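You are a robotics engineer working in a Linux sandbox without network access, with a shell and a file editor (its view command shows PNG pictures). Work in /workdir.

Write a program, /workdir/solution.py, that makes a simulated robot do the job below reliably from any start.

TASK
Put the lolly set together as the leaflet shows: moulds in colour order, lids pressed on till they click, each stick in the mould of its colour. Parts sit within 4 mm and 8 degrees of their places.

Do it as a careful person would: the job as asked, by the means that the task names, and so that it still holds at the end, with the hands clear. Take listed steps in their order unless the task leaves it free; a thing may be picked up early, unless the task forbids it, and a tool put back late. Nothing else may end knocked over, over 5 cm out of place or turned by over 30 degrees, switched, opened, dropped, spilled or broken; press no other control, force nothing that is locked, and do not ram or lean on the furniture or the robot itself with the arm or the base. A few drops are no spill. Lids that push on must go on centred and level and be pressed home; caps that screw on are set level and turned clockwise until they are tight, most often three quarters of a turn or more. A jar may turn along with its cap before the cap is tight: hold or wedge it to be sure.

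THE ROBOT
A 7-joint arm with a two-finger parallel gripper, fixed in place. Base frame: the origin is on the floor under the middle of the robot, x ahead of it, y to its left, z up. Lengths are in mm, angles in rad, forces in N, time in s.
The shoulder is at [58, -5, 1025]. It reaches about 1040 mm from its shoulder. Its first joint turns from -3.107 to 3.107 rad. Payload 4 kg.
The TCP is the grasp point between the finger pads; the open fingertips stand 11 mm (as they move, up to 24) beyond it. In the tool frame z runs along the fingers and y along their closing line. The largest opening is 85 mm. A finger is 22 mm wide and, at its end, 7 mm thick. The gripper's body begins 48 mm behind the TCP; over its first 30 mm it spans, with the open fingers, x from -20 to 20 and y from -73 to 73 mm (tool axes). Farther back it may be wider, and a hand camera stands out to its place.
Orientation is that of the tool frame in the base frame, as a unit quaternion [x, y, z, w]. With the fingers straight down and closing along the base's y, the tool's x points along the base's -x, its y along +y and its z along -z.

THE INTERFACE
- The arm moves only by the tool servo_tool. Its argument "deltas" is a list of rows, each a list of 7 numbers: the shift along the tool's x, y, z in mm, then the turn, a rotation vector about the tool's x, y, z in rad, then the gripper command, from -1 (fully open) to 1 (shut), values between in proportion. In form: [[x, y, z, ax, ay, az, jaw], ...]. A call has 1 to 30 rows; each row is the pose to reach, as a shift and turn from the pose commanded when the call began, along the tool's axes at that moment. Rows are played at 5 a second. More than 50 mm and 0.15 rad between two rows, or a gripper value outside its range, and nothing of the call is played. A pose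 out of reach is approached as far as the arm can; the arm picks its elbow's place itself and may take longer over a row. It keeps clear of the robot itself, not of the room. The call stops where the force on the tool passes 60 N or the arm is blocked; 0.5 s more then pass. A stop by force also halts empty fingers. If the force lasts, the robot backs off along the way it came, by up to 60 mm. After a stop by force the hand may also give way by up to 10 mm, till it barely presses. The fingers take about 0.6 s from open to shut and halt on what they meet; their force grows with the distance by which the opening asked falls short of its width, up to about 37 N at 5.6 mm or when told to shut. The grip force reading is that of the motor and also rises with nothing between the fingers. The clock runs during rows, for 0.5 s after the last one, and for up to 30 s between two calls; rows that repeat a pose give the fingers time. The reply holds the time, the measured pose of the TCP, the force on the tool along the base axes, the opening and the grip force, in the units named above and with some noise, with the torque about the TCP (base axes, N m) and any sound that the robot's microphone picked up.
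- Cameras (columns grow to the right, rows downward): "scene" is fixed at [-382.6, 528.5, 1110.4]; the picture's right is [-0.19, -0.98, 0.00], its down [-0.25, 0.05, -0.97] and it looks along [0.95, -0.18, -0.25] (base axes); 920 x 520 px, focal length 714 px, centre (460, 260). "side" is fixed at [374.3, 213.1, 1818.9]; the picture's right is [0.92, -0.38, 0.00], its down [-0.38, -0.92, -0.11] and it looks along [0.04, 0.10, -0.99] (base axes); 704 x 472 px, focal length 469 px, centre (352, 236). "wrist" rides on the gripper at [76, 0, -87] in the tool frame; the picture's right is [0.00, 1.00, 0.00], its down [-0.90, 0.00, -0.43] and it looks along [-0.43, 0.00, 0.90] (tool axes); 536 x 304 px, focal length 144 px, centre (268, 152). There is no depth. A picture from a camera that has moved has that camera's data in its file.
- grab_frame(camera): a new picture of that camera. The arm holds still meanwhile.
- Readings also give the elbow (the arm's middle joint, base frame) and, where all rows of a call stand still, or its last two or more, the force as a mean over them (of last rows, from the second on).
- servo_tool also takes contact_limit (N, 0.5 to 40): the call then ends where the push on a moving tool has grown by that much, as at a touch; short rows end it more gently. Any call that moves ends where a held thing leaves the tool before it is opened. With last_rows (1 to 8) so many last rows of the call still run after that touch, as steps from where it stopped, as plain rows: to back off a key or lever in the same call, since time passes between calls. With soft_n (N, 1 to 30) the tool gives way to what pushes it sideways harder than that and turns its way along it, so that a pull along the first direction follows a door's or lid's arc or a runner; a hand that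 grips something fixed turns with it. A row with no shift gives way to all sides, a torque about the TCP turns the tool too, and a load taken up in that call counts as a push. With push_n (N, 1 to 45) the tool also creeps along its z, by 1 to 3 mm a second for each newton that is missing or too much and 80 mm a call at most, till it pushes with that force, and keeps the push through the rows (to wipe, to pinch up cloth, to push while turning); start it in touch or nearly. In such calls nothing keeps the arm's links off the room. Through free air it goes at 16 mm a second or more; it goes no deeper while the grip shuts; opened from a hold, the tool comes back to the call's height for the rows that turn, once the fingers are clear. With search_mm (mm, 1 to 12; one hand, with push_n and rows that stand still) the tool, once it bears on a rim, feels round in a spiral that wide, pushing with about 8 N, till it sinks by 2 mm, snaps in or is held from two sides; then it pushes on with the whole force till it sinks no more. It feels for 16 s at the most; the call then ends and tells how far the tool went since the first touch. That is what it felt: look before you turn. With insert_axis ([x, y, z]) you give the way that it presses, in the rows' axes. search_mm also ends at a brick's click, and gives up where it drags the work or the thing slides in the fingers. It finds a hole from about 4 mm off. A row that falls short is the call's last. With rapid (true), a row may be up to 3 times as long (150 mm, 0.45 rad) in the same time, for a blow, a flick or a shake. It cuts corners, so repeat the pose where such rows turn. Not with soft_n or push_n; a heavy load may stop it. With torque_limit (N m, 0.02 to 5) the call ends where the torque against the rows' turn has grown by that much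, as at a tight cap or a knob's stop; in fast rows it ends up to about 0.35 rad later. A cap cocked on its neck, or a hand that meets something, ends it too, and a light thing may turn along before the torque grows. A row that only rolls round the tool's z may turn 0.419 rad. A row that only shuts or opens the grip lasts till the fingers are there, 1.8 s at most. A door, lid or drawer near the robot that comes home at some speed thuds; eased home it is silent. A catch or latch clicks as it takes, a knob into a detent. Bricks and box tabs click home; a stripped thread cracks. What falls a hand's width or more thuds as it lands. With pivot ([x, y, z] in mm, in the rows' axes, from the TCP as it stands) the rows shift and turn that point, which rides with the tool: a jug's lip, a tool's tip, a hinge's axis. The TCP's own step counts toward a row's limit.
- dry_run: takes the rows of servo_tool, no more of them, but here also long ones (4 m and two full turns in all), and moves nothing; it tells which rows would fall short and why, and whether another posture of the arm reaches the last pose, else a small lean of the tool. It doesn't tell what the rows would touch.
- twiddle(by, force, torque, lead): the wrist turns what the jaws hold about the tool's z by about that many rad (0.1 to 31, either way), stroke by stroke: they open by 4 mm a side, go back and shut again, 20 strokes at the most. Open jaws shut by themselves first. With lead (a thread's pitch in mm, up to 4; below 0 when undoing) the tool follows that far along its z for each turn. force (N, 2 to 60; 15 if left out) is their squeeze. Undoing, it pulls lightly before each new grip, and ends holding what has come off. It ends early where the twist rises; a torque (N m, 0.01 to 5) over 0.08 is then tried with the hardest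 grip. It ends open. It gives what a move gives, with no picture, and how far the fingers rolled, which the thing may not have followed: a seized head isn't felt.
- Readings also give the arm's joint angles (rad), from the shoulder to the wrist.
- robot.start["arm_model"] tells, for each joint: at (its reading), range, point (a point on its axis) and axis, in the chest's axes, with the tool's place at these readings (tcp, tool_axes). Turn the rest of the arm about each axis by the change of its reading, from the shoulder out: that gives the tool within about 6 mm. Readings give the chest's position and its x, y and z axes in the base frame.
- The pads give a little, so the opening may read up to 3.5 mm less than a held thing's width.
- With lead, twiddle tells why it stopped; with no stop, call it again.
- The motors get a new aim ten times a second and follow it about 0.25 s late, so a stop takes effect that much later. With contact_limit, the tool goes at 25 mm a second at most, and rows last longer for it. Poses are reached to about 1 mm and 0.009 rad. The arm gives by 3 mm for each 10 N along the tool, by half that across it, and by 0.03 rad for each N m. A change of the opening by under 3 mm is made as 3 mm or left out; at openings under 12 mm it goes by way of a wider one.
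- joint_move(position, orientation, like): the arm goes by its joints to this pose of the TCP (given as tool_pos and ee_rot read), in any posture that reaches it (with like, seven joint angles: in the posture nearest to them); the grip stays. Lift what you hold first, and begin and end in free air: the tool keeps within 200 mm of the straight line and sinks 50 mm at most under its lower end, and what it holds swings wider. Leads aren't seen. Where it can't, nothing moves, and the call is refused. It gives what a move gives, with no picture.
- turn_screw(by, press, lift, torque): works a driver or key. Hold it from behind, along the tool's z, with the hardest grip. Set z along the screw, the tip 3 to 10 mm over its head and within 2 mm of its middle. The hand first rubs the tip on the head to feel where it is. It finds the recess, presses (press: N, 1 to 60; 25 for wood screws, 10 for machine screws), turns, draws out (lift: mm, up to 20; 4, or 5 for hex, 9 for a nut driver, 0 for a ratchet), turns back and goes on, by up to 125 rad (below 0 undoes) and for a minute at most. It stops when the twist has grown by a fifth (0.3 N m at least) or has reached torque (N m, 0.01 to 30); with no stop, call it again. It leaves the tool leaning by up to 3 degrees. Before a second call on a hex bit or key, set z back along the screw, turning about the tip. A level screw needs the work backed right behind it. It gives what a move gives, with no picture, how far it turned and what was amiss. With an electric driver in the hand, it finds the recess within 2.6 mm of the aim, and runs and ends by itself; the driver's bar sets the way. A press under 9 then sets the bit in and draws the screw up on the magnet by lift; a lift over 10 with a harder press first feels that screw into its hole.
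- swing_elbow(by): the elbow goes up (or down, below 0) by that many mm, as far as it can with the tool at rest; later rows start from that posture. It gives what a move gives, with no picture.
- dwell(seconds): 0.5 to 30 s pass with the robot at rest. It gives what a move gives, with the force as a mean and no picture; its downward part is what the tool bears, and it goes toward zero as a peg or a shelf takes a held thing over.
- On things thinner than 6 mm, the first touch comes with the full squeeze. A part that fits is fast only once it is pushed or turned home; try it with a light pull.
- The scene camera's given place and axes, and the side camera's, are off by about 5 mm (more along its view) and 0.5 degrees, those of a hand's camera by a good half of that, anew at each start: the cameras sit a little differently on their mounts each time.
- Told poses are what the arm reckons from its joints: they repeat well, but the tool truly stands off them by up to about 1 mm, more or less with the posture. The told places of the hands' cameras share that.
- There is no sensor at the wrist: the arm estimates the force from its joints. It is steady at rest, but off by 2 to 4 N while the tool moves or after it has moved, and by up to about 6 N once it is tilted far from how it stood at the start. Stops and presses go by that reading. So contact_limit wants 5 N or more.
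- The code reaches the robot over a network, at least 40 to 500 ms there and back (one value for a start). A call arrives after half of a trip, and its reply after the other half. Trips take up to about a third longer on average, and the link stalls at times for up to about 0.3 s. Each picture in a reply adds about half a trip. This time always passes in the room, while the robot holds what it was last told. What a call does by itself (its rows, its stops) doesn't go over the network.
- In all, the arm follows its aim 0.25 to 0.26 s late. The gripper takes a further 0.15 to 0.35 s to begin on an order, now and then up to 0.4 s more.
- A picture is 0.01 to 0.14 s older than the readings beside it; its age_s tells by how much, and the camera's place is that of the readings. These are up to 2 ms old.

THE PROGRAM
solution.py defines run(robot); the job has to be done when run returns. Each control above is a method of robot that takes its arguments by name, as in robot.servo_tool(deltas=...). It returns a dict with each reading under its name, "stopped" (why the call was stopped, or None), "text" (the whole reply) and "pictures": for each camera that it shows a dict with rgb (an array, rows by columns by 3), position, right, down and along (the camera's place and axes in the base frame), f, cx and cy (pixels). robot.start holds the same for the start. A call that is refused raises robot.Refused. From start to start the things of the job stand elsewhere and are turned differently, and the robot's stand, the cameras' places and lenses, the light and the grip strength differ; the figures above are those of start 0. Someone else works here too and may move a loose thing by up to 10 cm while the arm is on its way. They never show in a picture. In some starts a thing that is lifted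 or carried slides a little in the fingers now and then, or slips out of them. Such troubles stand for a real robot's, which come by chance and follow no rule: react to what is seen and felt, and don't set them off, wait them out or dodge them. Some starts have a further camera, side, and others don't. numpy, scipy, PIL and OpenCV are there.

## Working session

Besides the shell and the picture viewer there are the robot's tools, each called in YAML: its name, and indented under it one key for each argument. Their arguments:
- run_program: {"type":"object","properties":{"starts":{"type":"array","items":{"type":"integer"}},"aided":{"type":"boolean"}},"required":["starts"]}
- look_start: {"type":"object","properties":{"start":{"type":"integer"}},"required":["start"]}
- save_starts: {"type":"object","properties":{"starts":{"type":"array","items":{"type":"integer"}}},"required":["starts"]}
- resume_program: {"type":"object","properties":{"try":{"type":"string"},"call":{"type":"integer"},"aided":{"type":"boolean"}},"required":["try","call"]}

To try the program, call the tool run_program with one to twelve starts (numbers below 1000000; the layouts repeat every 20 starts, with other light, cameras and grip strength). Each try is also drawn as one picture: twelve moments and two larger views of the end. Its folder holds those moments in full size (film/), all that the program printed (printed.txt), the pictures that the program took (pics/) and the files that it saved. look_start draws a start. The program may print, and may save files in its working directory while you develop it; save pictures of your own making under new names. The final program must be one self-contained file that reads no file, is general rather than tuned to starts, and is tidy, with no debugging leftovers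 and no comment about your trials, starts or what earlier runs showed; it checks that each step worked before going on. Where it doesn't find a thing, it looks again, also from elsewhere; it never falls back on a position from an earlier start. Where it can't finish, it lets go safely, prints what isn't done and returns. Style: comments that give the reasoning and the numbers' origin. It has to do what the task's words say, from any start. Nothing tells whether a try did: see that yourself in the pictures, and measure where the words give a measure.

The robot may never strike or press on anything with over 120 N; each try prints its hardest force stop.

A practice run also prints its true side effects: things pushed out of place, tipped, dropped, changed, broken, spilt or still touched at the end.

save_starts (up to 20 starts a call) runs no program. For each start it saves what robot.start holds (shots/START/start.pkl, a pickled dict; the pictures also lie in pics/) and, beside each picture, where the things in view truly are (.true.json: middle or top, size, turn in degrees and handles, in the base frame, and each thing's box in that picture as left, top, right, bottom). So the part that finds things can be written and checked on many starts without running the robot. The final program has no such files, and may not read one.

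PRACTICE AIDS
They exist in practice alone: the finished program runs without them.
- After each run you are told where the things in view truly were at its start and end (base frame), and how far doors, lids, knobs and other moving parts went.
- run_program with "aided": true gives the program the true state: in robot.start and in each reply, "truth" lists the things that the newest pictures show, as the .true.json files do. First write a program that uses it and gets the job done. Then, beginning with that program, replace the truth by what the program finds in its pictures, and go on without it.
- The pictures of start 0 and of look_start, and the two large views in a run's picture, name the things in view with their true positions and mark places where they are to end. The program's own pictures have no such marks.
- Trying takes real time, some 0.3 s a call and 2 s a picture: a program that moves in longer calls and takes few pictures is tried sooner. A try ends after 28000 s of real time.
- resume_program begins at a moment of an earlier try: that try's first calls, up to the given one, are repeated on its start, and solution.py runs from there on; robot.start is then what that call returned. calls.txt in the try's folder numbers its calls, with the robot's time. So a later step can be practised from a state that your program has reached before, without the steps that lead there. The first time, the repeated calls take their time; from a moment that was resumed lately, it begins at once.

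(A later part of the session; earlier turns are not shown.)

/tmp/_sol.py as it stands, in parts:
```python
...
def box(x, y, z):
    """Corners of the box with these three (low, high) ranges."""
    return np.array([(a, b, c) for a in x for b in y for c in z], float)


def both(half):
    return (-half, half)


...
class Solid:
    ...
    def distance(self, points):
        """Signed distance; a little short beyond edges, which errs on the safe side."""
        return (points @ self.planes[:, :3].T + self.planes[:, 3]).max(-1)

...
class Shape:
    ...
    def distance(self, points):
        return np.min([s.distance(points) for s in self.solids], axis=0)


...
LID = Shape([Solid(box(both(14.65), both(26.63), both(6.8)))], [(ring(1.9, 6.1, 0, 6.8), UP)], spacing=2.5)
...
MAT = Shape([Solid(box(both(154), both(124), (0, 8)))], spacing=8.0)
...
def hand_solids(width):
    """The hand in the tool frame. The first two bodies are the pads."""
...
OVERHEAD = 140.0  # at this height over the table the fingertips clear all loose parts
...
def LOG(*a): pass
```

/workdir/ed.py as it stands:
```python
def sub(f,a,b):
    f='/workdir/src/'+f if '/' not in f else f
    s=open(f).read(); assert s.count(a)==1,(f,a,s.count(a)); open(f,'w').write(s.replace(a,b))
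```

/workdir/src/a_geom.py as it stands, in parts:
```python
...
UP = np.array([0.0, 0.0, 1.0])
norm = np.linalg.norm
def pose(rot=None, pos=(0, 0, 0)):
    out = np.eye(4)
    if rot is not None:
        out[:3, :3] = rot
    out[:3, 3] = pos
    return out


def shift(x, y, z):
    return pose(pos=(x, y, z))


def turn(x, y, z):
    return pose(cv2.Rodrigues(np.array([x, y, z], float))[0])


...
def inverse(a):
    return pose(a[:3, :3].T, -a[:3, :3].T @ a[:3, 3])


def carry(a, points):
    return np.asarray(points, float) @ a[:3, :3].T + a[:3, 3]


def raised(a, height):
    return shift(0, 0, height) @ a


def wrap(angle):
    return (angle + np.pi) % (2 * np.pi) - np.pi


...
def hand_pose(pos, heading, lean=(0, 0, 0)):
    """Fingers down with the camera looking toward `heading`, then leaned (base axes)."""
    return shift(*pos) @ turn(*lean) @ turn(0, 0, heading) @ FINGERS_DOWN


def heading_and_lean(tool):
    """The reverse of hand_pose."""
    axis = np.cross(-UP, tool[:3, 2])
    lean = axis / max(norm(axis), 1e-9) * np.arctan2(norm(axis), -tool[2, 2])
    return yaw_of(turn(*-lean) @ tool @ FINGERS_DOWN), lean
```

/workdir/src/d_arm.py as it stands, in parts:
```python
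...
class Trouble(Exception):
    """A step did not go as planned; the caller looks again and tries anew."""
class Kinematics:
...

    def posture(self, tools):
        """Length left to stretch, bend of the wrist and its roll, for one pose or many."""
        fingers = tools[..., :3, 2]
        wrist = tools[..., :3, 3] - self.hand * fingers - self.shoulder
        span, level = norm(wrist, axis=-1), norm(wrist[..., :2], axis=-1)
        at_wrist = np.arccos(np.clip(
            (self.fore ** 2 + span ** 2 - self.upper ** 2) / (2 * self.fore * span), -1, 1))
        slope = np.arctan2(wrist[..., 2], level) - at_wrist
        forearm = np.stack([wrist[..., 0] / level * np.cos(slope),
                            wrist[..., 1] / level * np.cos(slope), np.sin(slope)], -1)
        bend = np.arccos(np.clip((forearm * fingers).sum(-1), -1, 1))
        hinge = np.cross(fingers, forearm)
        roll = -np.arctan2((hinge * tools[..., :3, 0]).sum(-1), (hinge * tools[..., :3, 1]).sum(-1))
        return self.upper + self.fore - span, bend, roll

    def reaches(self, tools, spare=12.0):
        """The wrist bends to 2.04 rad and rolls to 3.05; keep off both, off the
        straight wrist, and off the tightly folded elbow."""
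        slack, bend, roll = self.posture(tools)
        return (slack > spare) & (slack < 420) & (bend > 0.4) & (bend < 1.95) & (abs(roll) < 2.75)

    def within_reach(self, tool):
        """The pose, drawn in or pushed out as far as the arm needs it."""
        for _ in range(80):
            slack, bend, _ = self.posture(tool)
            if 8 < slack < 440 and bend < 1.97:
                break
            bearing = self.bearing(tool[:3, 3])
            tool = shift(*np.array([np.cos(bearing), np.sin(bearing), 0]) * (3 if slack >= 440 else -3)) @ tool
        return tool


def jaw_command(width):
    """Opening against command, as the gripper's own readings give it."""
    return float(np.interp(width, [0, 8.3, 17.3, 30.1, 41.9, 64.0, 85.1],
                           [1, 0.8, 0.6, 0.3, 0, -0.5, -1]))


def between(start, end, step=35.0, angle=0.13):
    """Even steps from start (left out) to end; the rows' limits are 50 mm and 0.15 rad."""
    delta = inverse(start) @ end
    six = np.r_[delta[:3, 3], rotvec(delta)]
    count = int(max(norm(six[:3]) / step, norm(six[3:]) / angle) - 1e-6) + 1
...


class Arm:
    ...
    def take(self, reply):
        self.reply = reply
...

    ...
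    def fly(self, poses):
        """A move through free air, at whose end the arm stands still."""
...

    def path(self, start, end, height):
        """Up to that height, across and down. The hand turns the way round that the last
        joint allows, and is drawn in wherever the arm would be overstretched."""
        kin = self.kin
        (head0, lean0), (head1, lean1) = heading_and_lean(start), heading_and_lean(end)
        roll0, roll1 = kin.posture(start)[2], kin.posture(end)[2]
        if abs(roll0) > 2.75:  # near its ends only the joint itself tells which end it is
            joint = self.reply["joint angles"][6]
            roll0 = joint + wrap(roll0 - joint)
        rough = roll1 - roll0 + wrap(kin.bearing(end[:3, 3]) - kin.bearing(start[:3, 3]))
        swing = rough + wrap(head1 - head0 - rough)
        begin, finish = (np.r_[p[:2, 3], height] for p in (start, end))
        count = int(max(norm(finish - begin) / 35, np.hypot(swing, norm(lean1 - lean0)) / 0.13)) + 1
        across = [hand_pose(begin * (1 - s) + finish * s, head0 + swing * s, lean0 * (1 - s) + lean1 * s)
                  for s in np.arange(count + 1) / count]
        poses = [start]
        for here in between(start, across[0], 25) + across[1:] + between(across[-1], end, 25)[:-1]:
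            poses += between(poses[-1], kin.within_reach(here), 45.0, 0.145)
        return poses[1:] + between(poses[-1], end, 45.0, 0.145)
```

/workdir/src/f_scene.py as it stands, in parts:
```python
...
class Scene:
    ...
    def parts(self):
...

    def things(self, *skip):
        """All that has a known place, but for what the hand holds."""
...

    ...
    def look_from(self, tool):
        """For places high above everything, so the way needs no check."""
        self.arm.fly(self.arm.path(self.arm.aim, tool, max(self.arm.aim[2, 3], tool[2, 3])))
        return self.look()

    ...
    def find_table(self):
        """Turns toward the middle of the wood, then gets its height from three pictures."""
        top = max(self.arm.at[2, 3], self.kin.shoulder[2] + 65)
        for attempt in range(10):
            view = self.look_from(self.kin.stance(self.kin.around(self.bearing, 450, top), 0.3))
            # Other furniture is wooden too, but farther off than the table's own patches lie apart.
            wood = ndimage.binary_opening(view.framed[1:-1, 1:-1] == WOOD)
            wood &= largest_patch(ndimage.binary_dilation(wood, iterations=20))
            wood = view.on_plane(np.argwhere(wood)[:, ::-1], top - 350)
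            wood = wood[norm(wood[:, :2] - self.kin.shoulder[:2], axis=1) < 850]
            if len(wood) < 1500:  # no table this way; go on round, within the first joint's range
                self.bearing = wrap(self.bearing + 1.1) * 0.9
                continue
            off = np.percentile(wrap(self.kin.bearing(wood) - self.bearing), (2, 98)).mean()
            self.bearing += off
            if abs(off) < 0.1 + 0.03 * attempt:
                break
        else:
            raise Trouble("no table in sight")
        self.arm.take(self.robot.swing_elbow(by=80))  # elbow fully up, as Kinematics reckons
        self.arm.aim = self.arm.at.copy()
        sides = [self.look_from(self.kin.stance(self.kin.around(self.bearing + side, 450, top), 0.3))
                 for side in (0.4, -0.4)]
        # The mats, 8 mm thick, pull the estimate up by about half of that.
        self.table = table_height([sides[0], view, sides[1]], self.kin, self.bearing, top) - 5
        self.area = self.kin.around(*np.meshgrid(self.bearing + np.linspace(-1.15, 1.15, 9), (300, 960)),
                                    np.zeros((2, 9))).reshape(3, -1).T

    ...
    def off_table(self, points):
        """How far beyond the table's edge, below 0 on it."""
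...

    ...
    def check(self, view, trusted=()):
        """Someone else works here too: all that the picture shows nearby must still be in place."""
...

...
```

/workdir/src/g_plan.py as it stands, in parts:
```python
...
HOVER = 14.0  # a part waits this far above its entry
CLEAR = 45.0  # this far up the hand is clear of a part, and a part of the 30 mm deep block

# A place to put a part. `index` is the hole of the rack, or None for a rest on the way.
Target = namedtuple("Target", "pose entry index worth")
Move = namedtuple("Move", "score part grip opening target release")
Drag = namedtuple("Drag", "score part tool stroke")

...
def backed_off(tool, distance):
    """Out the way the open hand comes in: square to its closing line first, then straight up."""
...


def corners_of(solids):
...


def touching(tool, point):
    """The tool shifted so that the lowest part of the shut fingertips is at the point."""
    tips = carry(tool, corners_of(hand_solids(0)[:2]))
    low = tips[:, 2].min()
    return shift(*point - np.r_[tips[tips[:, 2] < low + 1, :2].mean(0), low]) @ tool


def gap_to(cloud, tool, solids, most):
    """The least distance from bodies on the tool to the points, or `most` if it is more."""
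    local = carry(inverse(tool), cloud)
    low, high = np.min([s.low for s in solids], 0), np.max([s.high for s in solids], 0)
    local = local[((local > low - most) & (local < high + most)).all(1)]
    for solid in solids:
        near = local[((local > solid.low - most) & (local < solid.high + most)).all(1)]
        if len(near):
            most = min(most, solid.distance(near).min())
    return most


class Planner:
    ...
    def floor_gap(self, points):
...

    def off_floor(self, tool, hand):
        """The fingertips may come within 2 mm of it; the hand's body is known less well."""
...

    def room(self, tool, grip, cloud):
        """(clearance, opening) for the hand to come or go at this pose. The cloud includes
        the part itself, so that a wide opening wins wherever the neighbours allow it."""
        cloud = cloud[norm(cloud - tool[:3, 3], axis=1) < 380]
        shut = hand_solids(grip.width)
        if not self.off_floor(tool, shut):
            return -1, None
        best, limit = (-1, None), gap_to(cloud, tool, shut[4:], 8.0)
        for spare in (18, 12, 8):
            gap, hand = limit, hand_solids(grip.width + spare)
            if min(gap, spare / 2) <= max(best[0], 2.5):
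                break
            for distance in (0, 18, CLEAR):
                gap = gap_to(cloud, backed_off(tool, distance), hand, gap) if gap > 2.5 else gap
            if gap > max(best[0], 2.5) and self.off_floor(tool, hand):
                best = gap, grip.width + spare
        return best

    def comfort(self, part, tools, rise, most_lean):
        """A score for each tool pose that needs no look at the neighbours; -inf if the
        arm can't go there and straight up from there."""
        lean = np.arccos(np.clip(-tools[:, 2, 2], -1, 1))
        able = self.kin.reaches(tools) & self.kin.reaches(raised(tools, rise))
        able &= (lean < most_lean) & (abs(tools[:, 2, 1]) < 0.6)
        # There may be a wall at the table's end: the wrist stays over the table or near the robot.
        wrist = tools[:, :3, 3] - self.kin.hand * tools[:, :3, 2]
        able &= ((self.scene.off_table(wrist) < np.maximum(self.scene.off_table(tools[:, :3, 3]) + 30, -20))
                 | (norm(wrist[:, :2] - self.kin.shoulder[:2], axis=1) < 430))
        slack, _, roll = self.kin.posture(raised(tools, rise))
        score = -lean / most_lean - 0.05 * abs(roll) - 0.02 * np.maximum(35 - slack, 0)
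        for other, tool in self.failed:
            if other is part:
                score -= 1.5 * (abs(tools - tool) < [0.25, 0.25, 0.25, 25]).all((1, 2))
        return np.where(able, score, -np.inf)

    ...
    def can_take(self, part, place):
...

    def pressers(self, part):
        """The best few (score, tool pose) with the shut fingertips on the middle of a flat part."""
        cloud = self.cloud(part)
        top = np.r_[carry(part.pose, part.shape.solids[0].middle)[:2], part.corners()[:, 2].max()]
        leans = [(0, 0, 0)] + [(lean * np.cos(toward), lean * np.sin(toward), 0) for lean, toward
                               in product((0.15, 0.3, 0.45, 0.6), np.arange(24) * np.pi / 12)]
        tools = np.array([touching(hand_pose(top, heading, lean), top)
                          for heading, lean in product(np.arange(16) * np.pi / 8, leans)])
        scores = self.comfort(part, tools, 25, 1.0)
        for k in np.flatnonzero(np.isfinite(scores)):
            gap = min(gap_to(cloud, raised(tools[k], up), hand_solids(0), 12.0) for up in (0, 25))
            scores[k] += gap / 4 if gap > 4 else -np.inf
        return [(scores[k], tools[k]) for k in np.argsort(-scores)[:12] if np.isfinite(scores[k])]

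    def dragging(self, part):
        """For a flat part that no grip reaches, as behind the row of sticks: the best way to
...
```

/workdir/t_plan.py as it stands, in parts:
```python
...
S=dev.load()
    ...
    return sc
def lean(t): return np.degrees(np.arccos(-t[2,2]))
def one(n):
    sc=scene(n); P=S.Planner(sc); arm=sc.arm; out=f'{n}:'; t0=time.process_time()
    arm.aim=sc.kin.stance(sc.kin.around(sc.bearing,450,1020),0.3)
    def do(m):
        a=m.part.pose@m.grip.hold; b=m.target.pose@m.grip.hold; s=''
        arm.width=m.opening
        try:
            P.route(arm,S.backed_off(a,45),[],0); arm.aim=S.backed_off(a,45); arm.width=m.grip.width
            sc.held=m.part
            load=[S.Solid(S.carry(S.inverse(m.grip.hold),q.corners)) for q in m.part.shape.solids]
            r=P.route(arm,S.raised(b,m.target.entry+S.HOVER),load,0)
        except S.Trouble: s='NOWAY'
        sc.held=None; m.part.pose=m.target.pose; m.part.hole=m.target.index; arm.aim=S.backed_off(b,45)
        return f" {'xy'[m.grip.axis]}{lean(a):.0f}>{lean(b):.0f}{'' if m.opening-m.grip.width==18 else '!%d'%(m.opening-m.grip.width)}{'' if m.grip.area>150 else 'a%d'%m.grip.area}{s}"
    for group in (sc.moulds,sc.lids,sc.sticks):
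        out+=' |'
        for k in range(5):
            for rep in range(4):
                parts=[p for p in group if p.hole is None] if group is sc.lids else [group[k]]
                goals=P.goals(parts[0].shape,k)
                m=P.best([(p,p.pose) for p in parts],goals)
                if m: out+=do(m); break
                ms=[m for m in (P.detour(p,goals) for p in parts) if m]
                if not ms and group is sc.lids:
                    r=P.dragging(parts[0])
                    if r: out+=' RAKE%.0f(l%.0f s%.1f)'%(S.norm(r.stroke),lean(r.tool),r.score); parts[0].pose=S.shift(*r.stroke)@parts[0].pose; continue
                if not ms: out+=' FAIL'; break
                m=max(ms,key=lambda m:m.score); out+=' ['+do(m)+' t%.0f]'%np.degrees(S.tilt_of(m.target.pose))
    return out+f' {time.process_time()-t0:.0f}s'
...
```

```bash
cd /workdir && python - <<'E'
from ed import sub
s=open('src/d_arm.py').read()
a=s.index('    def posture(self, tools):'); b=s.index('def jaw_command')
s=s[:a]+'''    def posture(self, tools):
        """For one pose or many: the length left to stretch, and the last three joints
        (the forearm's twist, the wrist's bend, the hand's roll)."""
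        fingers = tools[..., :3, 2]
        wrist = tools[..., :3, 3] - self.hand * fingers - self.shoulder
        span, level = norm(wrist, axis=-1), norm(wrist[..., :2], axis=-1)
        at_wrist = np.arccos(np.clip(
            (self.fore ** 2 + span ** 2 - self.upper ** 2) / (2 * self.fore * span), -1, 1))
        slope = (np.arctan2(wrist[..., 2], level) - at_wrist)[..., None]
        outward = wrist * [1, 1, 0] / level[..., None]
        forearm = outward * np.cos(slope) + UP * np.sin(slope)
        under = outward * np.sin(slope) - UP * np.cos(slope)
        twist = np.arctan2((fingers * np.cross(UP, outward)).sum(-1), (fingers * under).sum(-1))
        bend = np.arccos(np.clip((forearm * fingers).sum(-1), -1, 1))
        hinge = np.cross(fingers, forearm)
        roll = -np.arctan2((hinge * tools[..., :3, 0]).sum(-1), (hinge * tools[..., :3, 1]).sum(-1))
        return self.upper + self.fore - span, abs(twist), bend, roll

    def reaches(self, tools):
        """The wrist bends to 2.04 rad and rolls to 3.05; keep off both, off the tightly
        folded elbow, and off the straight wrist, where the arm may flip over."""
        slack, twist, bend, roll = self.posture(tools)
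        return ((slack > 10) & (slack < 420) & (bend > 0.4 + 0.15 * twist) & (bend < 1.95)
                & (twist < 1.45) & (abs(roll) < 2.65 - 0.5 * twist))

    def within_reach(self, tool):
        """The pose, drawn in, pushed out or leaned back as far as the arm needs it."""
        for _ in range(100):
            slack, twist, bend, _ = self.posture(tool)
            bearing = self.bearing(tool[:3, 3])
            outward = np.array([np.cos(bearing), np.sin(bearing), 0])
            if not 7 < slack < 440 or bend > 1.97:
                tool = shift(*outward * (3 if slack >= 440 else -3)) @ tool
            elif bend < 0.36 + 0.15 * twist or twist > 1.5:
                tool = pose(turn(*np.cross(UP, outward) * 0.02)[:3, :3] @ tool[:3, :3], tool[:3, 3])
            else:
                break
        return tool


'''+s[b:]
a=s.index('    def path(self')
s=s[:a]+'''    def across(self, start, end, bulge=0.0, step=35.0):
        """Poses from start to end, both included, bent aside by the bulge. The hand turns
        the way round that the last joint allows."""
        kin = self.kin
        (head0, lean0), (head1, lean1) = heading_and_lean(start), heading_and_lean(end)
        roll0, roll1 = kin.posture(start)[3], kin.posture(end)[3]
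        joint = self.reply["joint angles"][6]
        if abs(joint) > 2.5:  # near its ends only the joint itself tells which end it is
            roll0 = joint + wrap(roll0 - joint)
        rough = roll1 - roll0 + wrap(kin.bearing(end[:3, 3]) - kin.bearing(start[:3, 3]))
        swing = rough + wrap(head1 - head0 - rough)
        length = norm((end - start)[:2, 3]) + 2 * norm(bulge)
        count = int(max(length / step, np.hypot(swing, norm(lean1 - lean0)) / 0.13)) + 1
        return [hand_pose(start[:3, 3] * (1 - s) + end[:3, 3] * s + bulge * min(1, 4 * s, 4 - 4 * s),
                          head0 + swing * s, lean0 * (1 - s) + lean1 * s) for s in np.arange(count + 1) / count]

    def path(self, stations, heights):
        """Rows through the stations at those heights, going straight up and down at the ends."""
        level = [at_height(tool, height) for tool, height in zip(stations, heights)]
        poses = stations[:1]
        for corner in level + stations[-1:]:
            for here in between(poses[-1], corner, 35.0, 0.145) if not np.allclose(poses[-1], corner) else ():
                poses = poses + between(poses[-1], self.kin.within_reach(here), 45.0, 0.145)
        return poses[1:] or stations[-1:]

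    def fly_high(self, end, height):
        """For ways high above everything, which need no check."""
        stations = self.across(self.aim, end)
        self.fly(self.path(stations, [height] * len(stations)))
        self.raise_elbow()

    def raise_elbow(self):
        """Left to itself the elbow drifts aside, move by move, till the arm flips over."""
        wrist = self.at[:3, 3] - self.kin.hand * self.at[:3, 2]
        aside = np.cross(UP, wrist - self.kin.shoulder)
        if abs((self.reply["elbow"] - self.kin.shoulder) @ aside) > 70 * norm(aside):
            self.take(self.robot.swing_elbow(by=300))
            LOG('elbow', np.array(self.reply["joint angles"]), (inverse(self.aim) @ self.at)[:3, 3])
            self.aim = self.at.copy()

    def flipped(self):
        """Whether shoulder or wrist are bent the other way than Kinematics reckons."""
        joints = self.reply["joint angles"]
        return joints[5] < 0 or abs(joints[2]) > 2

    def unflip(self, tool):
        like = [self.kin.bearing(tool[:3, 3]), 0.3, 0.0, 1.5, 0.0, *self.kin.posture(tool)[2:]]
        self.take(self.robot.joint_move(position=tool[:3, 3].tolist(), like=[float(angle) for angle in like],
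                                        orientation=Rotation.from_matrix(tool[:3, :3]).as_quat().tolist()))
        LOG('unflip', np.array(self.reply["joint angles"]))
        self.aim = self.at.copy()
'''
open('src/d_arm.py','w').write(s)
sub('a_geom.py','''def wrap(angle):''','''def at_height(a, height):
    return raised(a, height - a[2, 3])


def wrap(angle):''')
sub('f_scene.py','''        """For places high above everything, so the way needs no check."""
        self.arm.fly(self.arm.path(self.arm.aim, tool, max(self.arm.aim[2, 3], tool[2, 3])))
''','''        self.arm.fly_high(tool, max(self.arm.aim[2, 3], tool[2, 3]))
''')
sub('f_scene.py','''        self.arm.take(self.robot.swing_elbow(by=80))  # elbow fully up, as Kinematics reckons
        self.arm.aim = self.arm.at.copy()
''','')

s=open('src/g_plan.py').read()
s=s.replace("slack, _, roll = self.kin.posture(raised(tools, rise))","slack, twist, _, roll = self.kin.posture(raised(tools, rise))")
s=s.replace("score = -lean / most_lean - 0.05 * abs(roll) -","score = -lean / most_lean - 0.05 * abs(roll) - 0.2 * twist -")
s=s.replace('''        best, limit = (-1, None), gap_to(cloud, tool, shut[4:], 8.0)
''','''        # A hand that leans far brings its body down, whose shape is known only roughly.
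        margin = 40 * max(np.arccos(-tool[2, 2].clip(-1, 1)) - 0.6, 0)
        best, limit = (-1, None), gap_to(cloud, tool, shut[4:], 8.0 + margin) - margin
''')
s=s.replace('Drag = namedtuple("Drag", "score part tool stroke")','Push = namedtuple("Push", "score part start end stroke")')
a=s.index('    def pressers(self')
s=s[:a]+'''    def presser(self, lid):
        """The best tool pose with the shut fingertips on the middle of a lid, or None."""
        top = carry(lid.pose, LID.hull.high * UP)
        tools = np.array([touching(tool, top) for tool in leaning_hands(top, np.arange(8) * np.pi / 4)])
        scores, cloud = self.comfort(lid, tools, 25, 0.5), self.cloud(lid)
        return next((tools[k] for k in np.argsort(-scores)
                     if np.isfinite(scores[k]) and gap_to(cloud, tools[k], hand_solids(0), 6.0) > 5), None)

    def pushing(self, part):
        """For a flat part that no grip reaches, as behind the row of sticks: the best Push that
        brings it within reach, or None. It is pushed from the side, since any weight on
        it would take the loose mat along."""
        scene, others = self.scene, [thing for thing in self.scene.things(part) if thing.shape is not MAT]

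        def footing(place):
            return np.array([self.floor_gap(carry(place, points)).min() for points in (part.shape.skin, [(0, 0, 0)])])

        pushes = []
        for face in (side * axis for axis in part.pose[:3, :3].T if abs(axis[2]) < 0.5 for side in (1, -1)):
            face = face * [1, 1, 0] / norm(face[:2])
            hands = self.pushers(part, face)
            for veer in (0, 0.22, -0.22):  # a flat finger keeps the face square up to this angle
                left, good = hands, 0
                for length in range(15, 240, 15):
                    stroke = carry(turn(0, 0, veer), face) * length
                    place = shift(*stroke) @ part.pose
                    left = [(score, start, end) for score, start, end in left
                            if self.finger_room(part, shift(*stroke) @ end) > 3]
                    if (not left or good > 2 or abs(footing(place) - footing(part.pose)).max() > 2.5
                            or scene.off_table(place[:3, 3]) > -35
                            or min(other.distance(carry(place, part.shape.skin)).min() for other in others) < 3):
                        break
                    # It may turn a little on the way, so it should end well inside a good stretch.
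                    move = self.can_take(part, place)
                    good = good + 1 if move else 0
                    if move:
                        score, start, end = left[0]
                        score += move.score + 0.5 * good - length / 100 - 2 * abs(veer)
                        pushes.append(Push(score, part, start, shift(*stroke) @ end, stroke))
        return max(pushes, key=first, default=None)

    def finger_room(self, part, tool):
        """How far the shut hand is from all but the part, up to 12 mm; -1 if it can't be there."""
        if not np.isfinite(self.comfort(part, tool[None], 20, 1.0)[0]) or not self.off_floor(tool, hand_solids(0)):
            return -1
        return min(gap_to(self.cloud(part), raised(tool, up), hand_solids(0), 12.0) for up in (0, 25))

    def pushers(self, part, face):
        """The best few (score, start, touch) of the shut hand, its fingertips 3 mm over
        the floor: where it comes down behind the part, and where it meets the part."""
        hand, own = hand_solids(0), carry(part.pose, part.shape.skin)
        middle = carry(part.pose, part.shape.solids[0].middle)
        behind = middle + face * (((own - middle) @ face).min() - 4)
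        around = np.r_[behind[:2], self.scene.table + 4] + box(both(20), both(20), [0])
        behind[2] = self.scene.table + 3 + 8 * (self.floor_gap(around).min() < 0)
        headings = np.arctan2(face[1], face[0]) + np.add.outer(np.arange(4) * np.pi / 2, (0, 0.15, -0.15)).ravel()
        tools = np.array([touching(tool, behind) for tool in leaning_hands(behind, headings)])
        scores = self.comfort(part, tools, 20, 1.0) - 2 * abs(np.sin(2 * (tools[:, :3, 0] @ face).clip(-1, 1) * np.pi / 2))
        found = []
        for k, aside in product(np.argsort(-scores), (0, 5, -5)):
            if not np.isfinite(scores[k]) or len(found) >= 40:
                break
            start = shift(*np.cross(UP, face) * aside) @ tools[k]
            if self.finger_room(part, start) > 3:
                for _ in range(20):
                    if gap_to(own, start, hand, 5.0) > 4:
                        break
                    start = shift(*-1.5 * face) @ start
                gap = self.finger_room(part, start)
                if gap > 3:
                    found.append((scores[k] + gap / 3 - abs(aside) / 10, start, shift(*5 * face) @ start))
        return sorted(found, key=first, reverse=True)[:8]

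    def headroom(self, tool, solids, cloud, need):
        """The least height at which the bodies on the tool keep that far off everything."""
        corners = corners_of(solids)
        for height in np.arange(tool[2, 3], self.scene.table + 400, 12):
            here = self.kin.within_reach(at_height(tool, height))
            if self.floor_gap(carry(here, corners)).min() >= need and gap_to(cloud, here, solids, 16.0) >= need:
                return height
        raise Trouble("there is no free way")

    def route(self, arm, end, load):
        """Rows to `end` that keep the hand and its load 15 mm off everything; only close to
        the two ends may it be less. The empty hand stays above the height of a mould, in
        case one has been put in its way. A load goes low and away from the table's edge,
        so that it stays on the table if it should slip."""
        scene, start, cloud = self.scene, arm.aim, self.cloud()
        solids = hand_solids(round(arm.width)) + load
        inward = np.array([np.cos(scene.bearing), np.sin(scene.bearing), 0])
        ways = []
        for bulge in (0, 50, 100) if load and norm((end - start)[:2, 3]) > 100 else (0,):
            stations, heights = arm.across(start, end, bulge * inward, 22.0 if load else 30.0), []
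            for tool in stations[1:-1]:
                aside = min(norm((tool - p)[:2, 3]) + 100 * norm((tool - p)[:3, :3], 2) for p in (start, end))
                least = min(start[2, 3], end[2, 3]) - 15 if load else scene.table + OVERHEAD
                heights.append(self.headroom(at_height(tool, least), solids, cloud, min(15, 0.5 * aside - 1)))
            # Each stretch is as high as both its ends need, and short dips are not worth it.
            heights = ndimage.maximum_filter1d([start[2, 3], *heights, end[2, 3]], 3)
            poses = arm.path(stations, ndimage.grey_closing(heights, 5))
            places = np.array([tool[:3, 3] for tool in poses])
            # What falls may bounce about half as far as it fell.
            risk = np.exp(scene.off_table(places) / (0.5 * abs(places[:, 2] - scene.table) + 5)) + 0.01
            ways.append((risk.sum(), poses))
        return min(ways, key=first)[1]
'''
s=s.replace('''def gap_to(cloud''','''def leaning_hands(pos, headings):
    leans = [(lean * np.cos(toward), lean * np.sin(toward), 0)
             for lean, toward in product((0.15, 0.3, 0.42, 0.52, 0.62), np.arange(36) * np.pi / 18)]
    return [hand_pose(pos, heading, lean) for heading, lean in product(headings, [(0, 0, 0)] + leans)]


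def gap_to(cloud''')
s=s.replace('''corners_of(hand_solids(0)[:2]))
    low''','''corners_of(hand_solids(0)[:4]))
    low''')
s=s.replace("of the 30 mm deep block\n","of the 30 mm deep block\nOVERHEAD = 140.0  # at this height over the table the fingertips clear all loose parts\n")
s=s.replace("scores = self.comfort(part, tools, 20, 1.0) - 2 * abs(np.sin(2 * (tools[:, :3, 0] @ face).clip(-1, 1) * np.pi / 2))","askew = abs(tools[:, :3, :2].transpose(0, 2, 1) @ face).min(1)  # a flat side should meet the part\n        scores = self.comfort(part, tools, 20, 1.0) - 2 * askew")
open('src/g_plan.py','w').write(s)
t=open('t_plan.py').read()
t=t.replace("P.dragging(parts[0])","P.pushing(parts[0])").replace("lean(r.tool)","lean(r.start)").replace("(l%.0f s%.1f)'%(S.norm(r.stroke),lean(r.start),r.score)","(l%.0f g%.1f)'%(S.norm(r.stroke),lean(r.start),P.finger_room(r.part,r.start))")
t=t.replace("P.route(arm,S.backed_off(a,45),[],0)","P.route(arm,S.backed_off(a,45),[])").replace(",load,0)",",load); ROUTES.append(r)").replace("def lean(t)","ROUTES=[]\ndef lean(t)")
open('t_plan.py','w').write(t)
E
timeout 570 python t_plan.py 4 19 0 8 10 13 14 17 6 7 16
```

```text
4: | y0>0 y0>0 y0>0 y0>0 y0>0 | y0>0 y3>16 y0>0!12 y0>0 RAKE135(l36 g7.6) y4>4 | x4>4 x33>33 x0>0 x16>16 x9>9 24s
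19: | y0>0 y0>0 [ y3>2 t88] [ y43>45 t0] y0>0 y0>0 y0>0 | y0>0 y17>0 y4>4!12a144 y0>0 RAKE105(l36 g10.3) y9>9 | x0>0 x16>16 x0>0 x9>9 y9>9 33s
0: | y9>9 y9>9 y0>0 y0>0 y0>0 | y9>9 y0>0 y0>0 y4>4 RAKE30(l17 g12.0) x4>4 | y16>16 x24>24 x4>4 x16>16 x9>9 23s
8: | y0>0 y0>0 y0>0 y0>0 y0>0 | y0>0 y0>0 y0>0 x0>0 RAKE90(l30 g11.8) y4>4 | x0>0 x16>16 x0>0 x9>9 x4>4 33s
10: | y0>0 y0>0 [ y3>2 t88] [ y30>58 t0] y0>0 y0>0 y0>0 | y0>0 y0>0 y0>0 y9>9 RAKE45(l9 g11.2) y0>0 | x0>0 x4>4 x0>0 x0>0 x0>0 34s
13: | y0>0 y0>0 y0>0 y16>16 y9>9 | y0>0 y0>0 y0>0 y6>9 RAKE75(l24 g12.0) y5>24 | x4>4 x16>16 x0>0 x9>9 y16>16 17s
14: | y0>0 x0>0 y0>0 y0>0 y0>0 | y0>0 y0>0 y7>9 y4>24 RAKE60(l17 g12.0) y0>0 | x0>0 x16>16 x0>0 x9>9 x4>4 25s
17: | y0>0 y0>0 [ y19>18 t88] [ y2>2 t88] y55>33 y0>0 y0>0 | y0>0 y0>0 y8>9 y6>16 y35>24 | x0>0 x0>0 x0>0 x0>0 x0>0 18s
6: | y0>0 y0>0 [ y10>2 t88] [ y43>45 t0] y0>0 y0>0 y0>0 | y0>0 y0>0 y0>0 y0>0 y27>0 | x0>0 x16>16 x0>0 x9>9 x4>4 14s
7: | y4>4 y0>0 [ y29>58!12 t0] y0>0 y0>0 y0>0 | y0>0 y0>0 y0>0 y0>0 y0>0 | x0>0 x0>0 x0>0 x0>0 x0>0 10s
16: | y0>0 y0>0 [ y3>2 t88] [ y43>45 t0] y0>0 y0>0 y0>0 | y0>0 y6>16 y16>4 y10>16 y9>9 | x0>0 x16>16 x0>0 x9>9 x4>4 19s
```

```bash
cd /workdir && wc -l src/*.py && cat src/h_job.py
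```

```text
    90 src/a_geom.py
   148 src/b_shapes.py
   193 src/c_vision.py
   209 src/d_arm.py
   285 src/e_find.py
   335 src/f_scene.py
   357 src/g_plan.py
   373 src/h_job.py
  1990 total


# ----------------------------------------------------------------------------
# The job
# ----------------------------------------------------------------------------

# Where to try next when a part meets the rim of its place (mm; across and along the rack's holes).
DITHER = ((0, 0), (0, 0), (0.7, 0), (-0.7, 0), (0, 0.8), (0, -0.8), (1.3, 0), (-1.3, 0), (0, 0))
OVERHEAD = 140.0  # at this height over the table the fingertips clear all loose parts


def sits(found, place):
    """The task allows 4 mm and 8 degrees; the pictures take up some of that."""
    return norm((found - place)[:3, 3]) < 3.5 and norm(rotvec(inverse(facing(place, found)) @ found)) < 0.12


class Job:
    def __init__(self, robot):
        self.robot, self.arm = robot, Arm(robot)
        self.scene = Scene(robot, self.arm)
        self.planner = Planner(self.scene)
        self.grip, self.wish = None, None  # how the part in the hand is held, and where it is meant to go
        self.surveys = 0
        self.searches = {shape: 0 for shape in KINDS}  # looks round for a part that could not be had
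        self.fresh = False  # nothing has been touched since the last look round

    def travel(self, tool):
        """A load is carried low, so that it has not far to fall. The empty hand stays
        above the height of a mould, in case one has been put in its way."""
        least = 0 if self.scene.held else self.scene.table + OVERHEAD
        self.arm.fly(self.planner.route(self.arm, tool, self.scene.load(), least))

    def back_off(self):
        bend, end = (backed_off(self.arm.aim, distance) for distance in (20, CLEAR))
        self.arm.fly(between(self.arm.aim, bend, 12) + between(bend, end, 20))

    def open_to(self, width):
        """Sets the empty fingers up where they have room for it."""
        low = self.scene.table + OVERHEAD - self.arm.aim[2, 3]
        if low > 5:
            self.travel(self.scene.kin.within_reach(raised(self.arm.aim, low)))
        self.arm.set_jaw(width)

    def withdraw(self):
        """Straight up from wherever the hand is, and to the middle, high above everything."""
        arm, scene = self.arm, self.scene
        height = scene.table + 280
        arm.play(between(arm.aim, backed_off(arm.aim, 20), 10))
        arm.fly(arm.path(arm.aim, scene.kin.stance(scene.kin.around(scene.bearing, 450, height), 0.3), height))

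    def approach(self, part, hold, opening, distance):
        """Goes above the part and takes a close look; returns the tool's pose on it."""
        scene = self.scene
        self.open_to(opening)
        self.travel(backed_off(part.pose @ hold, distance) if opening else raised(part.pose @ hold, distance))
        view, fresh, self.fresh = scene.look(), self.fresh, False
        if not fresh:
            scene.check(view, [part])
        fit = scene.confirm(part, [view], part.pose)
        if fit:
            part.pose = settled(fit.pose)
        elif scene.gone(part, [view]):
            self.planner.failed += [(part, part.pose @ hold)] * fresh
            part.pose = None
            raise Trouble(f"the {part.name} is not where it was")
        return part.pose @ hold

    # --- taking a part

    def pick(self, move):
        arm, scene, part, grip = self.arm, self.scene, move.part, move.grip
        tool = self.approach(part, grip.hold, move.opening, CLEAR)
        try:
            arm.line(backed_off(tool, 28), 12)
            arm.feel(backed_off(tool, 20), 5, 7)
            if arm.feel(tool, 5, 7):
                arm.line(raised(arm.at, 1.5))
                if norm((arm.at - tool)[:3, 3]) > 5:
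                    raise Trouble(f"the fingers met something above the {part.name}")
            # Asking for 9 mm less gives the full squeeze, and tells an empty hand by its width.
            arm.set_jaw(grip.width - 9)
            if abs(arm.width - grip.width) > 4:
                arm.set_jaw(move.opening)
                raise Trouble(f"the fingers missed the {part.name}")
        except Trouble:
            self.planner.failed.append((part, tool))
            part.pose = None
            raise
        # Closing has centred the part and squared it to the pads.
        off = (inverse(arm.at) @ tool)[:3, 3] * [1, 0, 1]
        scene.held, self.grip, self.wish = part, grip, move.target
        scene.in_hand = scene.as_taken = shift(*off) @ inverse(grip.hold)
        scene.swing = 0.04 if tilt_of(part.pose) > 0.01 else 0.02 if part.shape is STICK else 0.008
        self.back_off()

    def drag(self, plan):
        """Presses on the part with about 10 N and slides it along."""
        arm, scene, part = self.arm, self.scene, plan.part
        tool = self.approach(part, inverse(part.pose) @ plan.tool, 0, 25)
        self.planner.failed.append((part, tool))  # if it has to be done again, then another way
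        arm.line(raised(tool, 9), 10)
        if not arm.feel(raised(tool, -12), 2.5, 6) or abs((arm.at - tool)[2, 3]) > 6:
            raise Trouble(f"the fingertips did not land on the {part.name}")
        arm.play(between(arm.aim, raised(arm.at, -5), 2.5))
        LOG('drag', part.name, plan.stroke, arm.force, (arm.at - tool)[2, 3].round(1))
        start = arm.at
        arm.feel(shift(*plan.stroke) @ arm.aim, 5, 25)
        LOG('dragged', (arm.at - start)[:3, 3], arm.force)
        part.pose = shift(*(arm.at - start)[:2, 3], 0) @ part.pose
        arm.line(raised(arm.at, 25), 10)
        fit = scene.fit_near(part, [scene.look()], part.pose, (6, 1, 0.02, 0.3), (8, 6, 4, 3, 2, 1.5))
        LOG('after drag', part.name, 1, fit)
        part.pose = settled(fit.pose) if fit.support > 0.55 else None
        if part.pose is None:
            raise Trouble(f"the {part.name} did not follow the fingertips")

    # --- putting it in its place

    def open_holes(self, part):
        """The holes at which the part could go home now."""
        below = {MOULD: None, LID: MOULD, STICK: LID}[part.shape]
        return [index for index in (range(5) if part.shape is LID else [part.label])
                if not self.scene.seated(part.shape, index) and (not below or self.scene.seated(below, index))]

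    def destination(self):
        """Where the held part can go, the way it really sits in the hand: to the wished
        target if possible, else to another hole, else to a rest."""
        planner, part, wish = self.planner, self.scene.held, self.wish
        grip = Grip(part.shape, self.grip.axis, inverse(self.scene.in_hand))
        grip.width = self.grip.width
        goals = [goal for index in self.open_holes(part) for goal in planner.goals(part.shape, index)]
        wished = [wish] if wish and wish.index is None else [g for g in goals if wish and g.index == wish.index]
        for targets in (wished, goals if wish else []):
            move = targets and planner.best([(part, None)], targets, grip)
            if move:
                return move
        move = planner.detour(part, goals, grip)
        if not move:
            raise Trouble(f"there is no place for the {part.name}")
        return move

    def view_from_above(self, hover, target):
        """A picture with the camera straight over the mould, or as near to that as the arm
        can go: there an error in the height does not shift it."""
        scene = self.scene
        hover = raised(hover, 8)
        offset = np.r_[(target.pose - hover @ scene.mount)[:2, 3], 0]
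        for angle in (0, 0.6, -0.6, 1.2, -1.2):
            tool = shift(*carry(turn(0, 0, angle), offset)) @ hover
            solids = hand_solids(self.grip.width) + scene.load()
            if scene.kin.reaches(tool) and gap_to(self.planner.cloud(), tool, solids, 15.0) >= 14:
                self.travel(tool)
                return [scene.look()]
        return []

    def locate(self, target, views):
        """The target as these pictures show it: the rack's hole, the mould's rim or the lid's slot."""
        scene, shape = self.scene, self.scene.held.shape
        if target.index is None:
            return target.pose
        fit = scene.fit_rack(views, scene.rack.pose, (3, 2, 1.5))
        LOG('rack', '', len(views), fit)
        if fit.seen > 30 and fit.support < 0.3:
            raise Trouble("the rack has been moved")
        if shape is MOULD or norm(fit.x[:2]) > 2.5:
            scene.move_rack(shift(0, 0, -fit.x[2]) @ fit.pose)
        place = scene.seat(shape, target.index)
        if shape is not MOULD:
            base = scene.seated(MOULD if shape is LID else LID, target.index)
            fit = scene.fit_near(base, views, base.pose, (1.5, 0.4, 0.015, 0.03), (3, 2, 1.5, 1.2))
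            LOG('base', base.name, len(views), fit)
            if fit.seen > 20 and fit.support < 0.25:
                raise Trouble(f"the {base.name} is not where it was")
            base.pose = fit.pose
            top = carry(fit.pose, base.shape.hull.high * UP)
            place = flat_pose(*top[:2], place[2, 3], yaw_of(fit.pose))
        return facing(place, target.pose)

    def insert(self):
        """Lowers the held part into its place. If it lands on the rim: up, look, try again."""
        arm, scene, part = self.arm, self.scene, self.scene.held
        for dither in DITHER:
            for _ in range(3):
                move = self.destination()
                self.wish = target = move.target
                hover = raised(target.pose @ move.grip.hold, target.entry + HOVER)
                views = self.view_from_above(hover, target) if part.shape is LID and target.index is not None else []
                self.travel(hover)
                views.append(scene.look())
                if not scene.fit_in_hand(views[-1]):
                    break
            place = self.locate(target, views)
            if target.index is None and not self.fresh:
                scene.check(views[-1])
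            self.fresh = False
            tool = place @ shift(*np.array(dither) * (1 if part.shape is LID else 2), 0) @ inverse(scene.in_hand)
            arm.line(raised(tool, target.entry + 6), 8)
            arm.feel(raised(tool, -1.5), 2.5 if part.shape is LID else 5, 6)
            left = (arm.at - tool)[2, 3]
            LOG('insert', part.name, dither, round(left, 1), arm.force, np.degrees(np.arccos(-tool[2, 2])).round())
            if left < 3.5:
                return move, place
            arm.line(raised(tool, target.entry + HOVER), 15)
        self.planner.failed.append((part, tool))
        self.wish = None  # so it is put down and taken anew
        raise Trouble(f"the {part.name} does not go in")

    def press(self, limits):
        """Presses down ever harder till the lid clicks, and takes the load off again."""
        arm, start = self.arm, self.arm.aim
        for limit in limits:
            if "snap" in arm.heard or (start - arm.at)[2, 3] > 9:
                break
            # The arm gives by about 0.8 mm for each newton.
            arm.feel(raised(start, -10 - limit), 2.5 if limit < 40 else 5, limit)
            LOG('press', limit, arm.force, (start - arm.at)[2, 3].round(1), arm.heard)
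            arm.line(raised(start, (arm.at - start)[2, 3] + 0.5))
        return "snap" in arm.heard

    def press_with_fingertips(self, lid):
        """For a lid that is stiffer than the pads can hold, or that has dropped into its place."""
        arm, tools = self.arm, self.planner.pressers(lid)
        if not tools:
            raise Trouble("there is no room to press the lid")
        tool = tools[0][1]
        self.open_to(0)
        self.travel(raised(tool, 12))
        arm.heard = ""
        arm.feel(raised(tool, -4), 2.5, 6)
        lid.clicked = self.press((25, 40, 40))
        arm.line(raised(tool, 25), 12)

    def put(self):
        arm, scene, part = self.arm, self.scene, self.scene.held
        arm.heard = ""
        move, place = self.insert()
        index = move.target.index
        if part.shape is LID and index is not None:
            part.clicked = self.press((14, 24))
        elif arm.force[2] > 3:
            arm.line(raised(arm.at, 0.3))
        arm.set_jaw(move.release)
        scene.held, part.pose = None, place
        self.back_off()
        fit = scene.confirm(part, [scene.look()], place)
        if fit:
            part.pose = settled(fit.pose)
        if not part.clicked and not (fit and (index is None or sits(fit.pose, place))):
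            raise Trouble(f"the {part.name} does not sit as it should")
        if index is not None:
            self.count_home(part, index)

    def count_home(self, part, index):
        part.pose[2, 3] = self.scene.seat(part.shape, index)[2, 3]
        if part.shape is LID:
            if not part.clicked:
                self.press_with_fingertips(part)
            part.pose[2, 3] -= 1.3  # the click's travel
        part.hole = index

    # --- the order of work

    def step_for(self, parts):
        """The next Move or Drag for these parts of one kind, hole by hole; or None."""
        scene, planner = self.scene, self.planner
        astray = [part for part in parts if scene.over_rack(part.pose[:3, 3])]  # these are in the others' way
        for group, index in product((astray, parts), range(5)):
            ready = [part for part in group if index in self.open_holes(part)]
            if ready:
                goals = planner.goals(ready[0].shape, index)
                detours = (planner.detour(part, goals) for part in ready)
                move = planner.best([(part, part.pose) for part in ready], goals) or next(filter(None, detours), None)
                if move:
                    return move
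        drags = (planner.dragging(part) for part in parts if np.ptp(part.corners()[:, 2]) < 32)
        return next(filter(None, drags), None)

    def next_step(self):
        """Moulds from red to blue, then lids, then sticks. A later step of the leaflet is
        begun early only if a part can't be had even after three more looks round."""
        scene = self.scene
        for parts in (scene.moulds, scene.lids, scene.sticks):
            for part in parts:  # a part that has slipped just above its place may be in it
                for index in self.open_holes(part) if part.hole is None and part.pose is not None else ():
                    if sits(part.pose, scene.seat(part.shape, index)):
                        self.count_home(part, index)
            waiting = [part for part in parts if part.hole is None and self.open_holes(part)]
            step = self.step_for([part for part in waiting if part.pose is not None])
            if step:
                return step
            if waiting and self.searches[waiting[0].shape] < 3:
                self.searches[waiting[0].shape] += 1
                raise Trouble(f"the {waiting[0].name} can't be {'found' if waiting[0].pose is None else 'taken'}")
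        return None

    def look_round(self):
        """Gets clear of whatever was touched, and finds everything anew."""
        arm, scene = self.arm, self.scene
        if scene.rim is None:
            scene.first_survey()
        else:
            self.feel_load()
            self.withdraw()
            if scene.held:
                scene.fit_in_hand(scene.look())
            else:
                arm.set_jaw(85)
            self.surveys += 1
            scene.survey((0, 0.17, -0.17)[self.surveys % 3])
        self.fresh = True

    def feel_load(self):
        """Fingers that have lost their part shut by 9 mm more."""
        arm, scene = self.arm, self.scene
        arm.take(self.robot.dwell(seconds=1.0))
        if scene.held and abs(arm.width - self.grip.width) > 5:
            print(f"The {scene.held.name} has slipped out of the fingers.")
            scene.held.pose, scene.held = None, None

    def work(self):
        """Ends when a fresh look round leaves nothing to do."""
        unsure = True
        for _ in range(60):  # fifteen parts, and plenty of room for detours and mishaps
            try:
                if unsure:
                    self.look_round()
                    unsure = False
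                step = None if self.scene.held else self.next_step()
                if isinstance(step, Move):
                    self.pick(step)
                if self.scene.held:
                    self.put()
                elif step:
                    self.drag(step)
                elif self.fresh:
                    return
                else:
                    unsure = True
            except Exception as what:  # a Trouble, a refused call, or an odd picture that upset a fit
                print(f"Looking again: {what}.")
                LOG('trouble', what)
                unsure = True

    def let_go(self):
        """Sets down whatever is still held, and takes the hand clear."""
        arm, scene = self.arm, self.scene
        self.feel_load()
        if scene.held:
            self.wish = None
            try:
                self.put()
            except Trouble:
                if scene.held:  # down where it is, till it bears on something
                    arm.feel(raised(arm.aim, scene.table - arm.aim[2, 3]))
                    arm.set_jaw(self.grip.width + 10)
        if scene.table is not None:
            self.withdraw()

    def report(self):
        left = [part.name for part in self.scene.parts() if part.hole is None]
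        left += [f"click of the lid on the {COLOURS[lid.hole]} mould"
                 for lid in self.scene.lids if lid.hole is not None and not lid.clicked]
        print(f"Not done: {', '.join(left)}." if left else "The lolly set is put together.")


def run(robot):
    job = Job(robot)
    job.work()
    try:
        job.let_go()
    except (Trouble, robot.Refused) as what:
        print(f"The hand could not be taken clear: {what}.")
    job.report()
```

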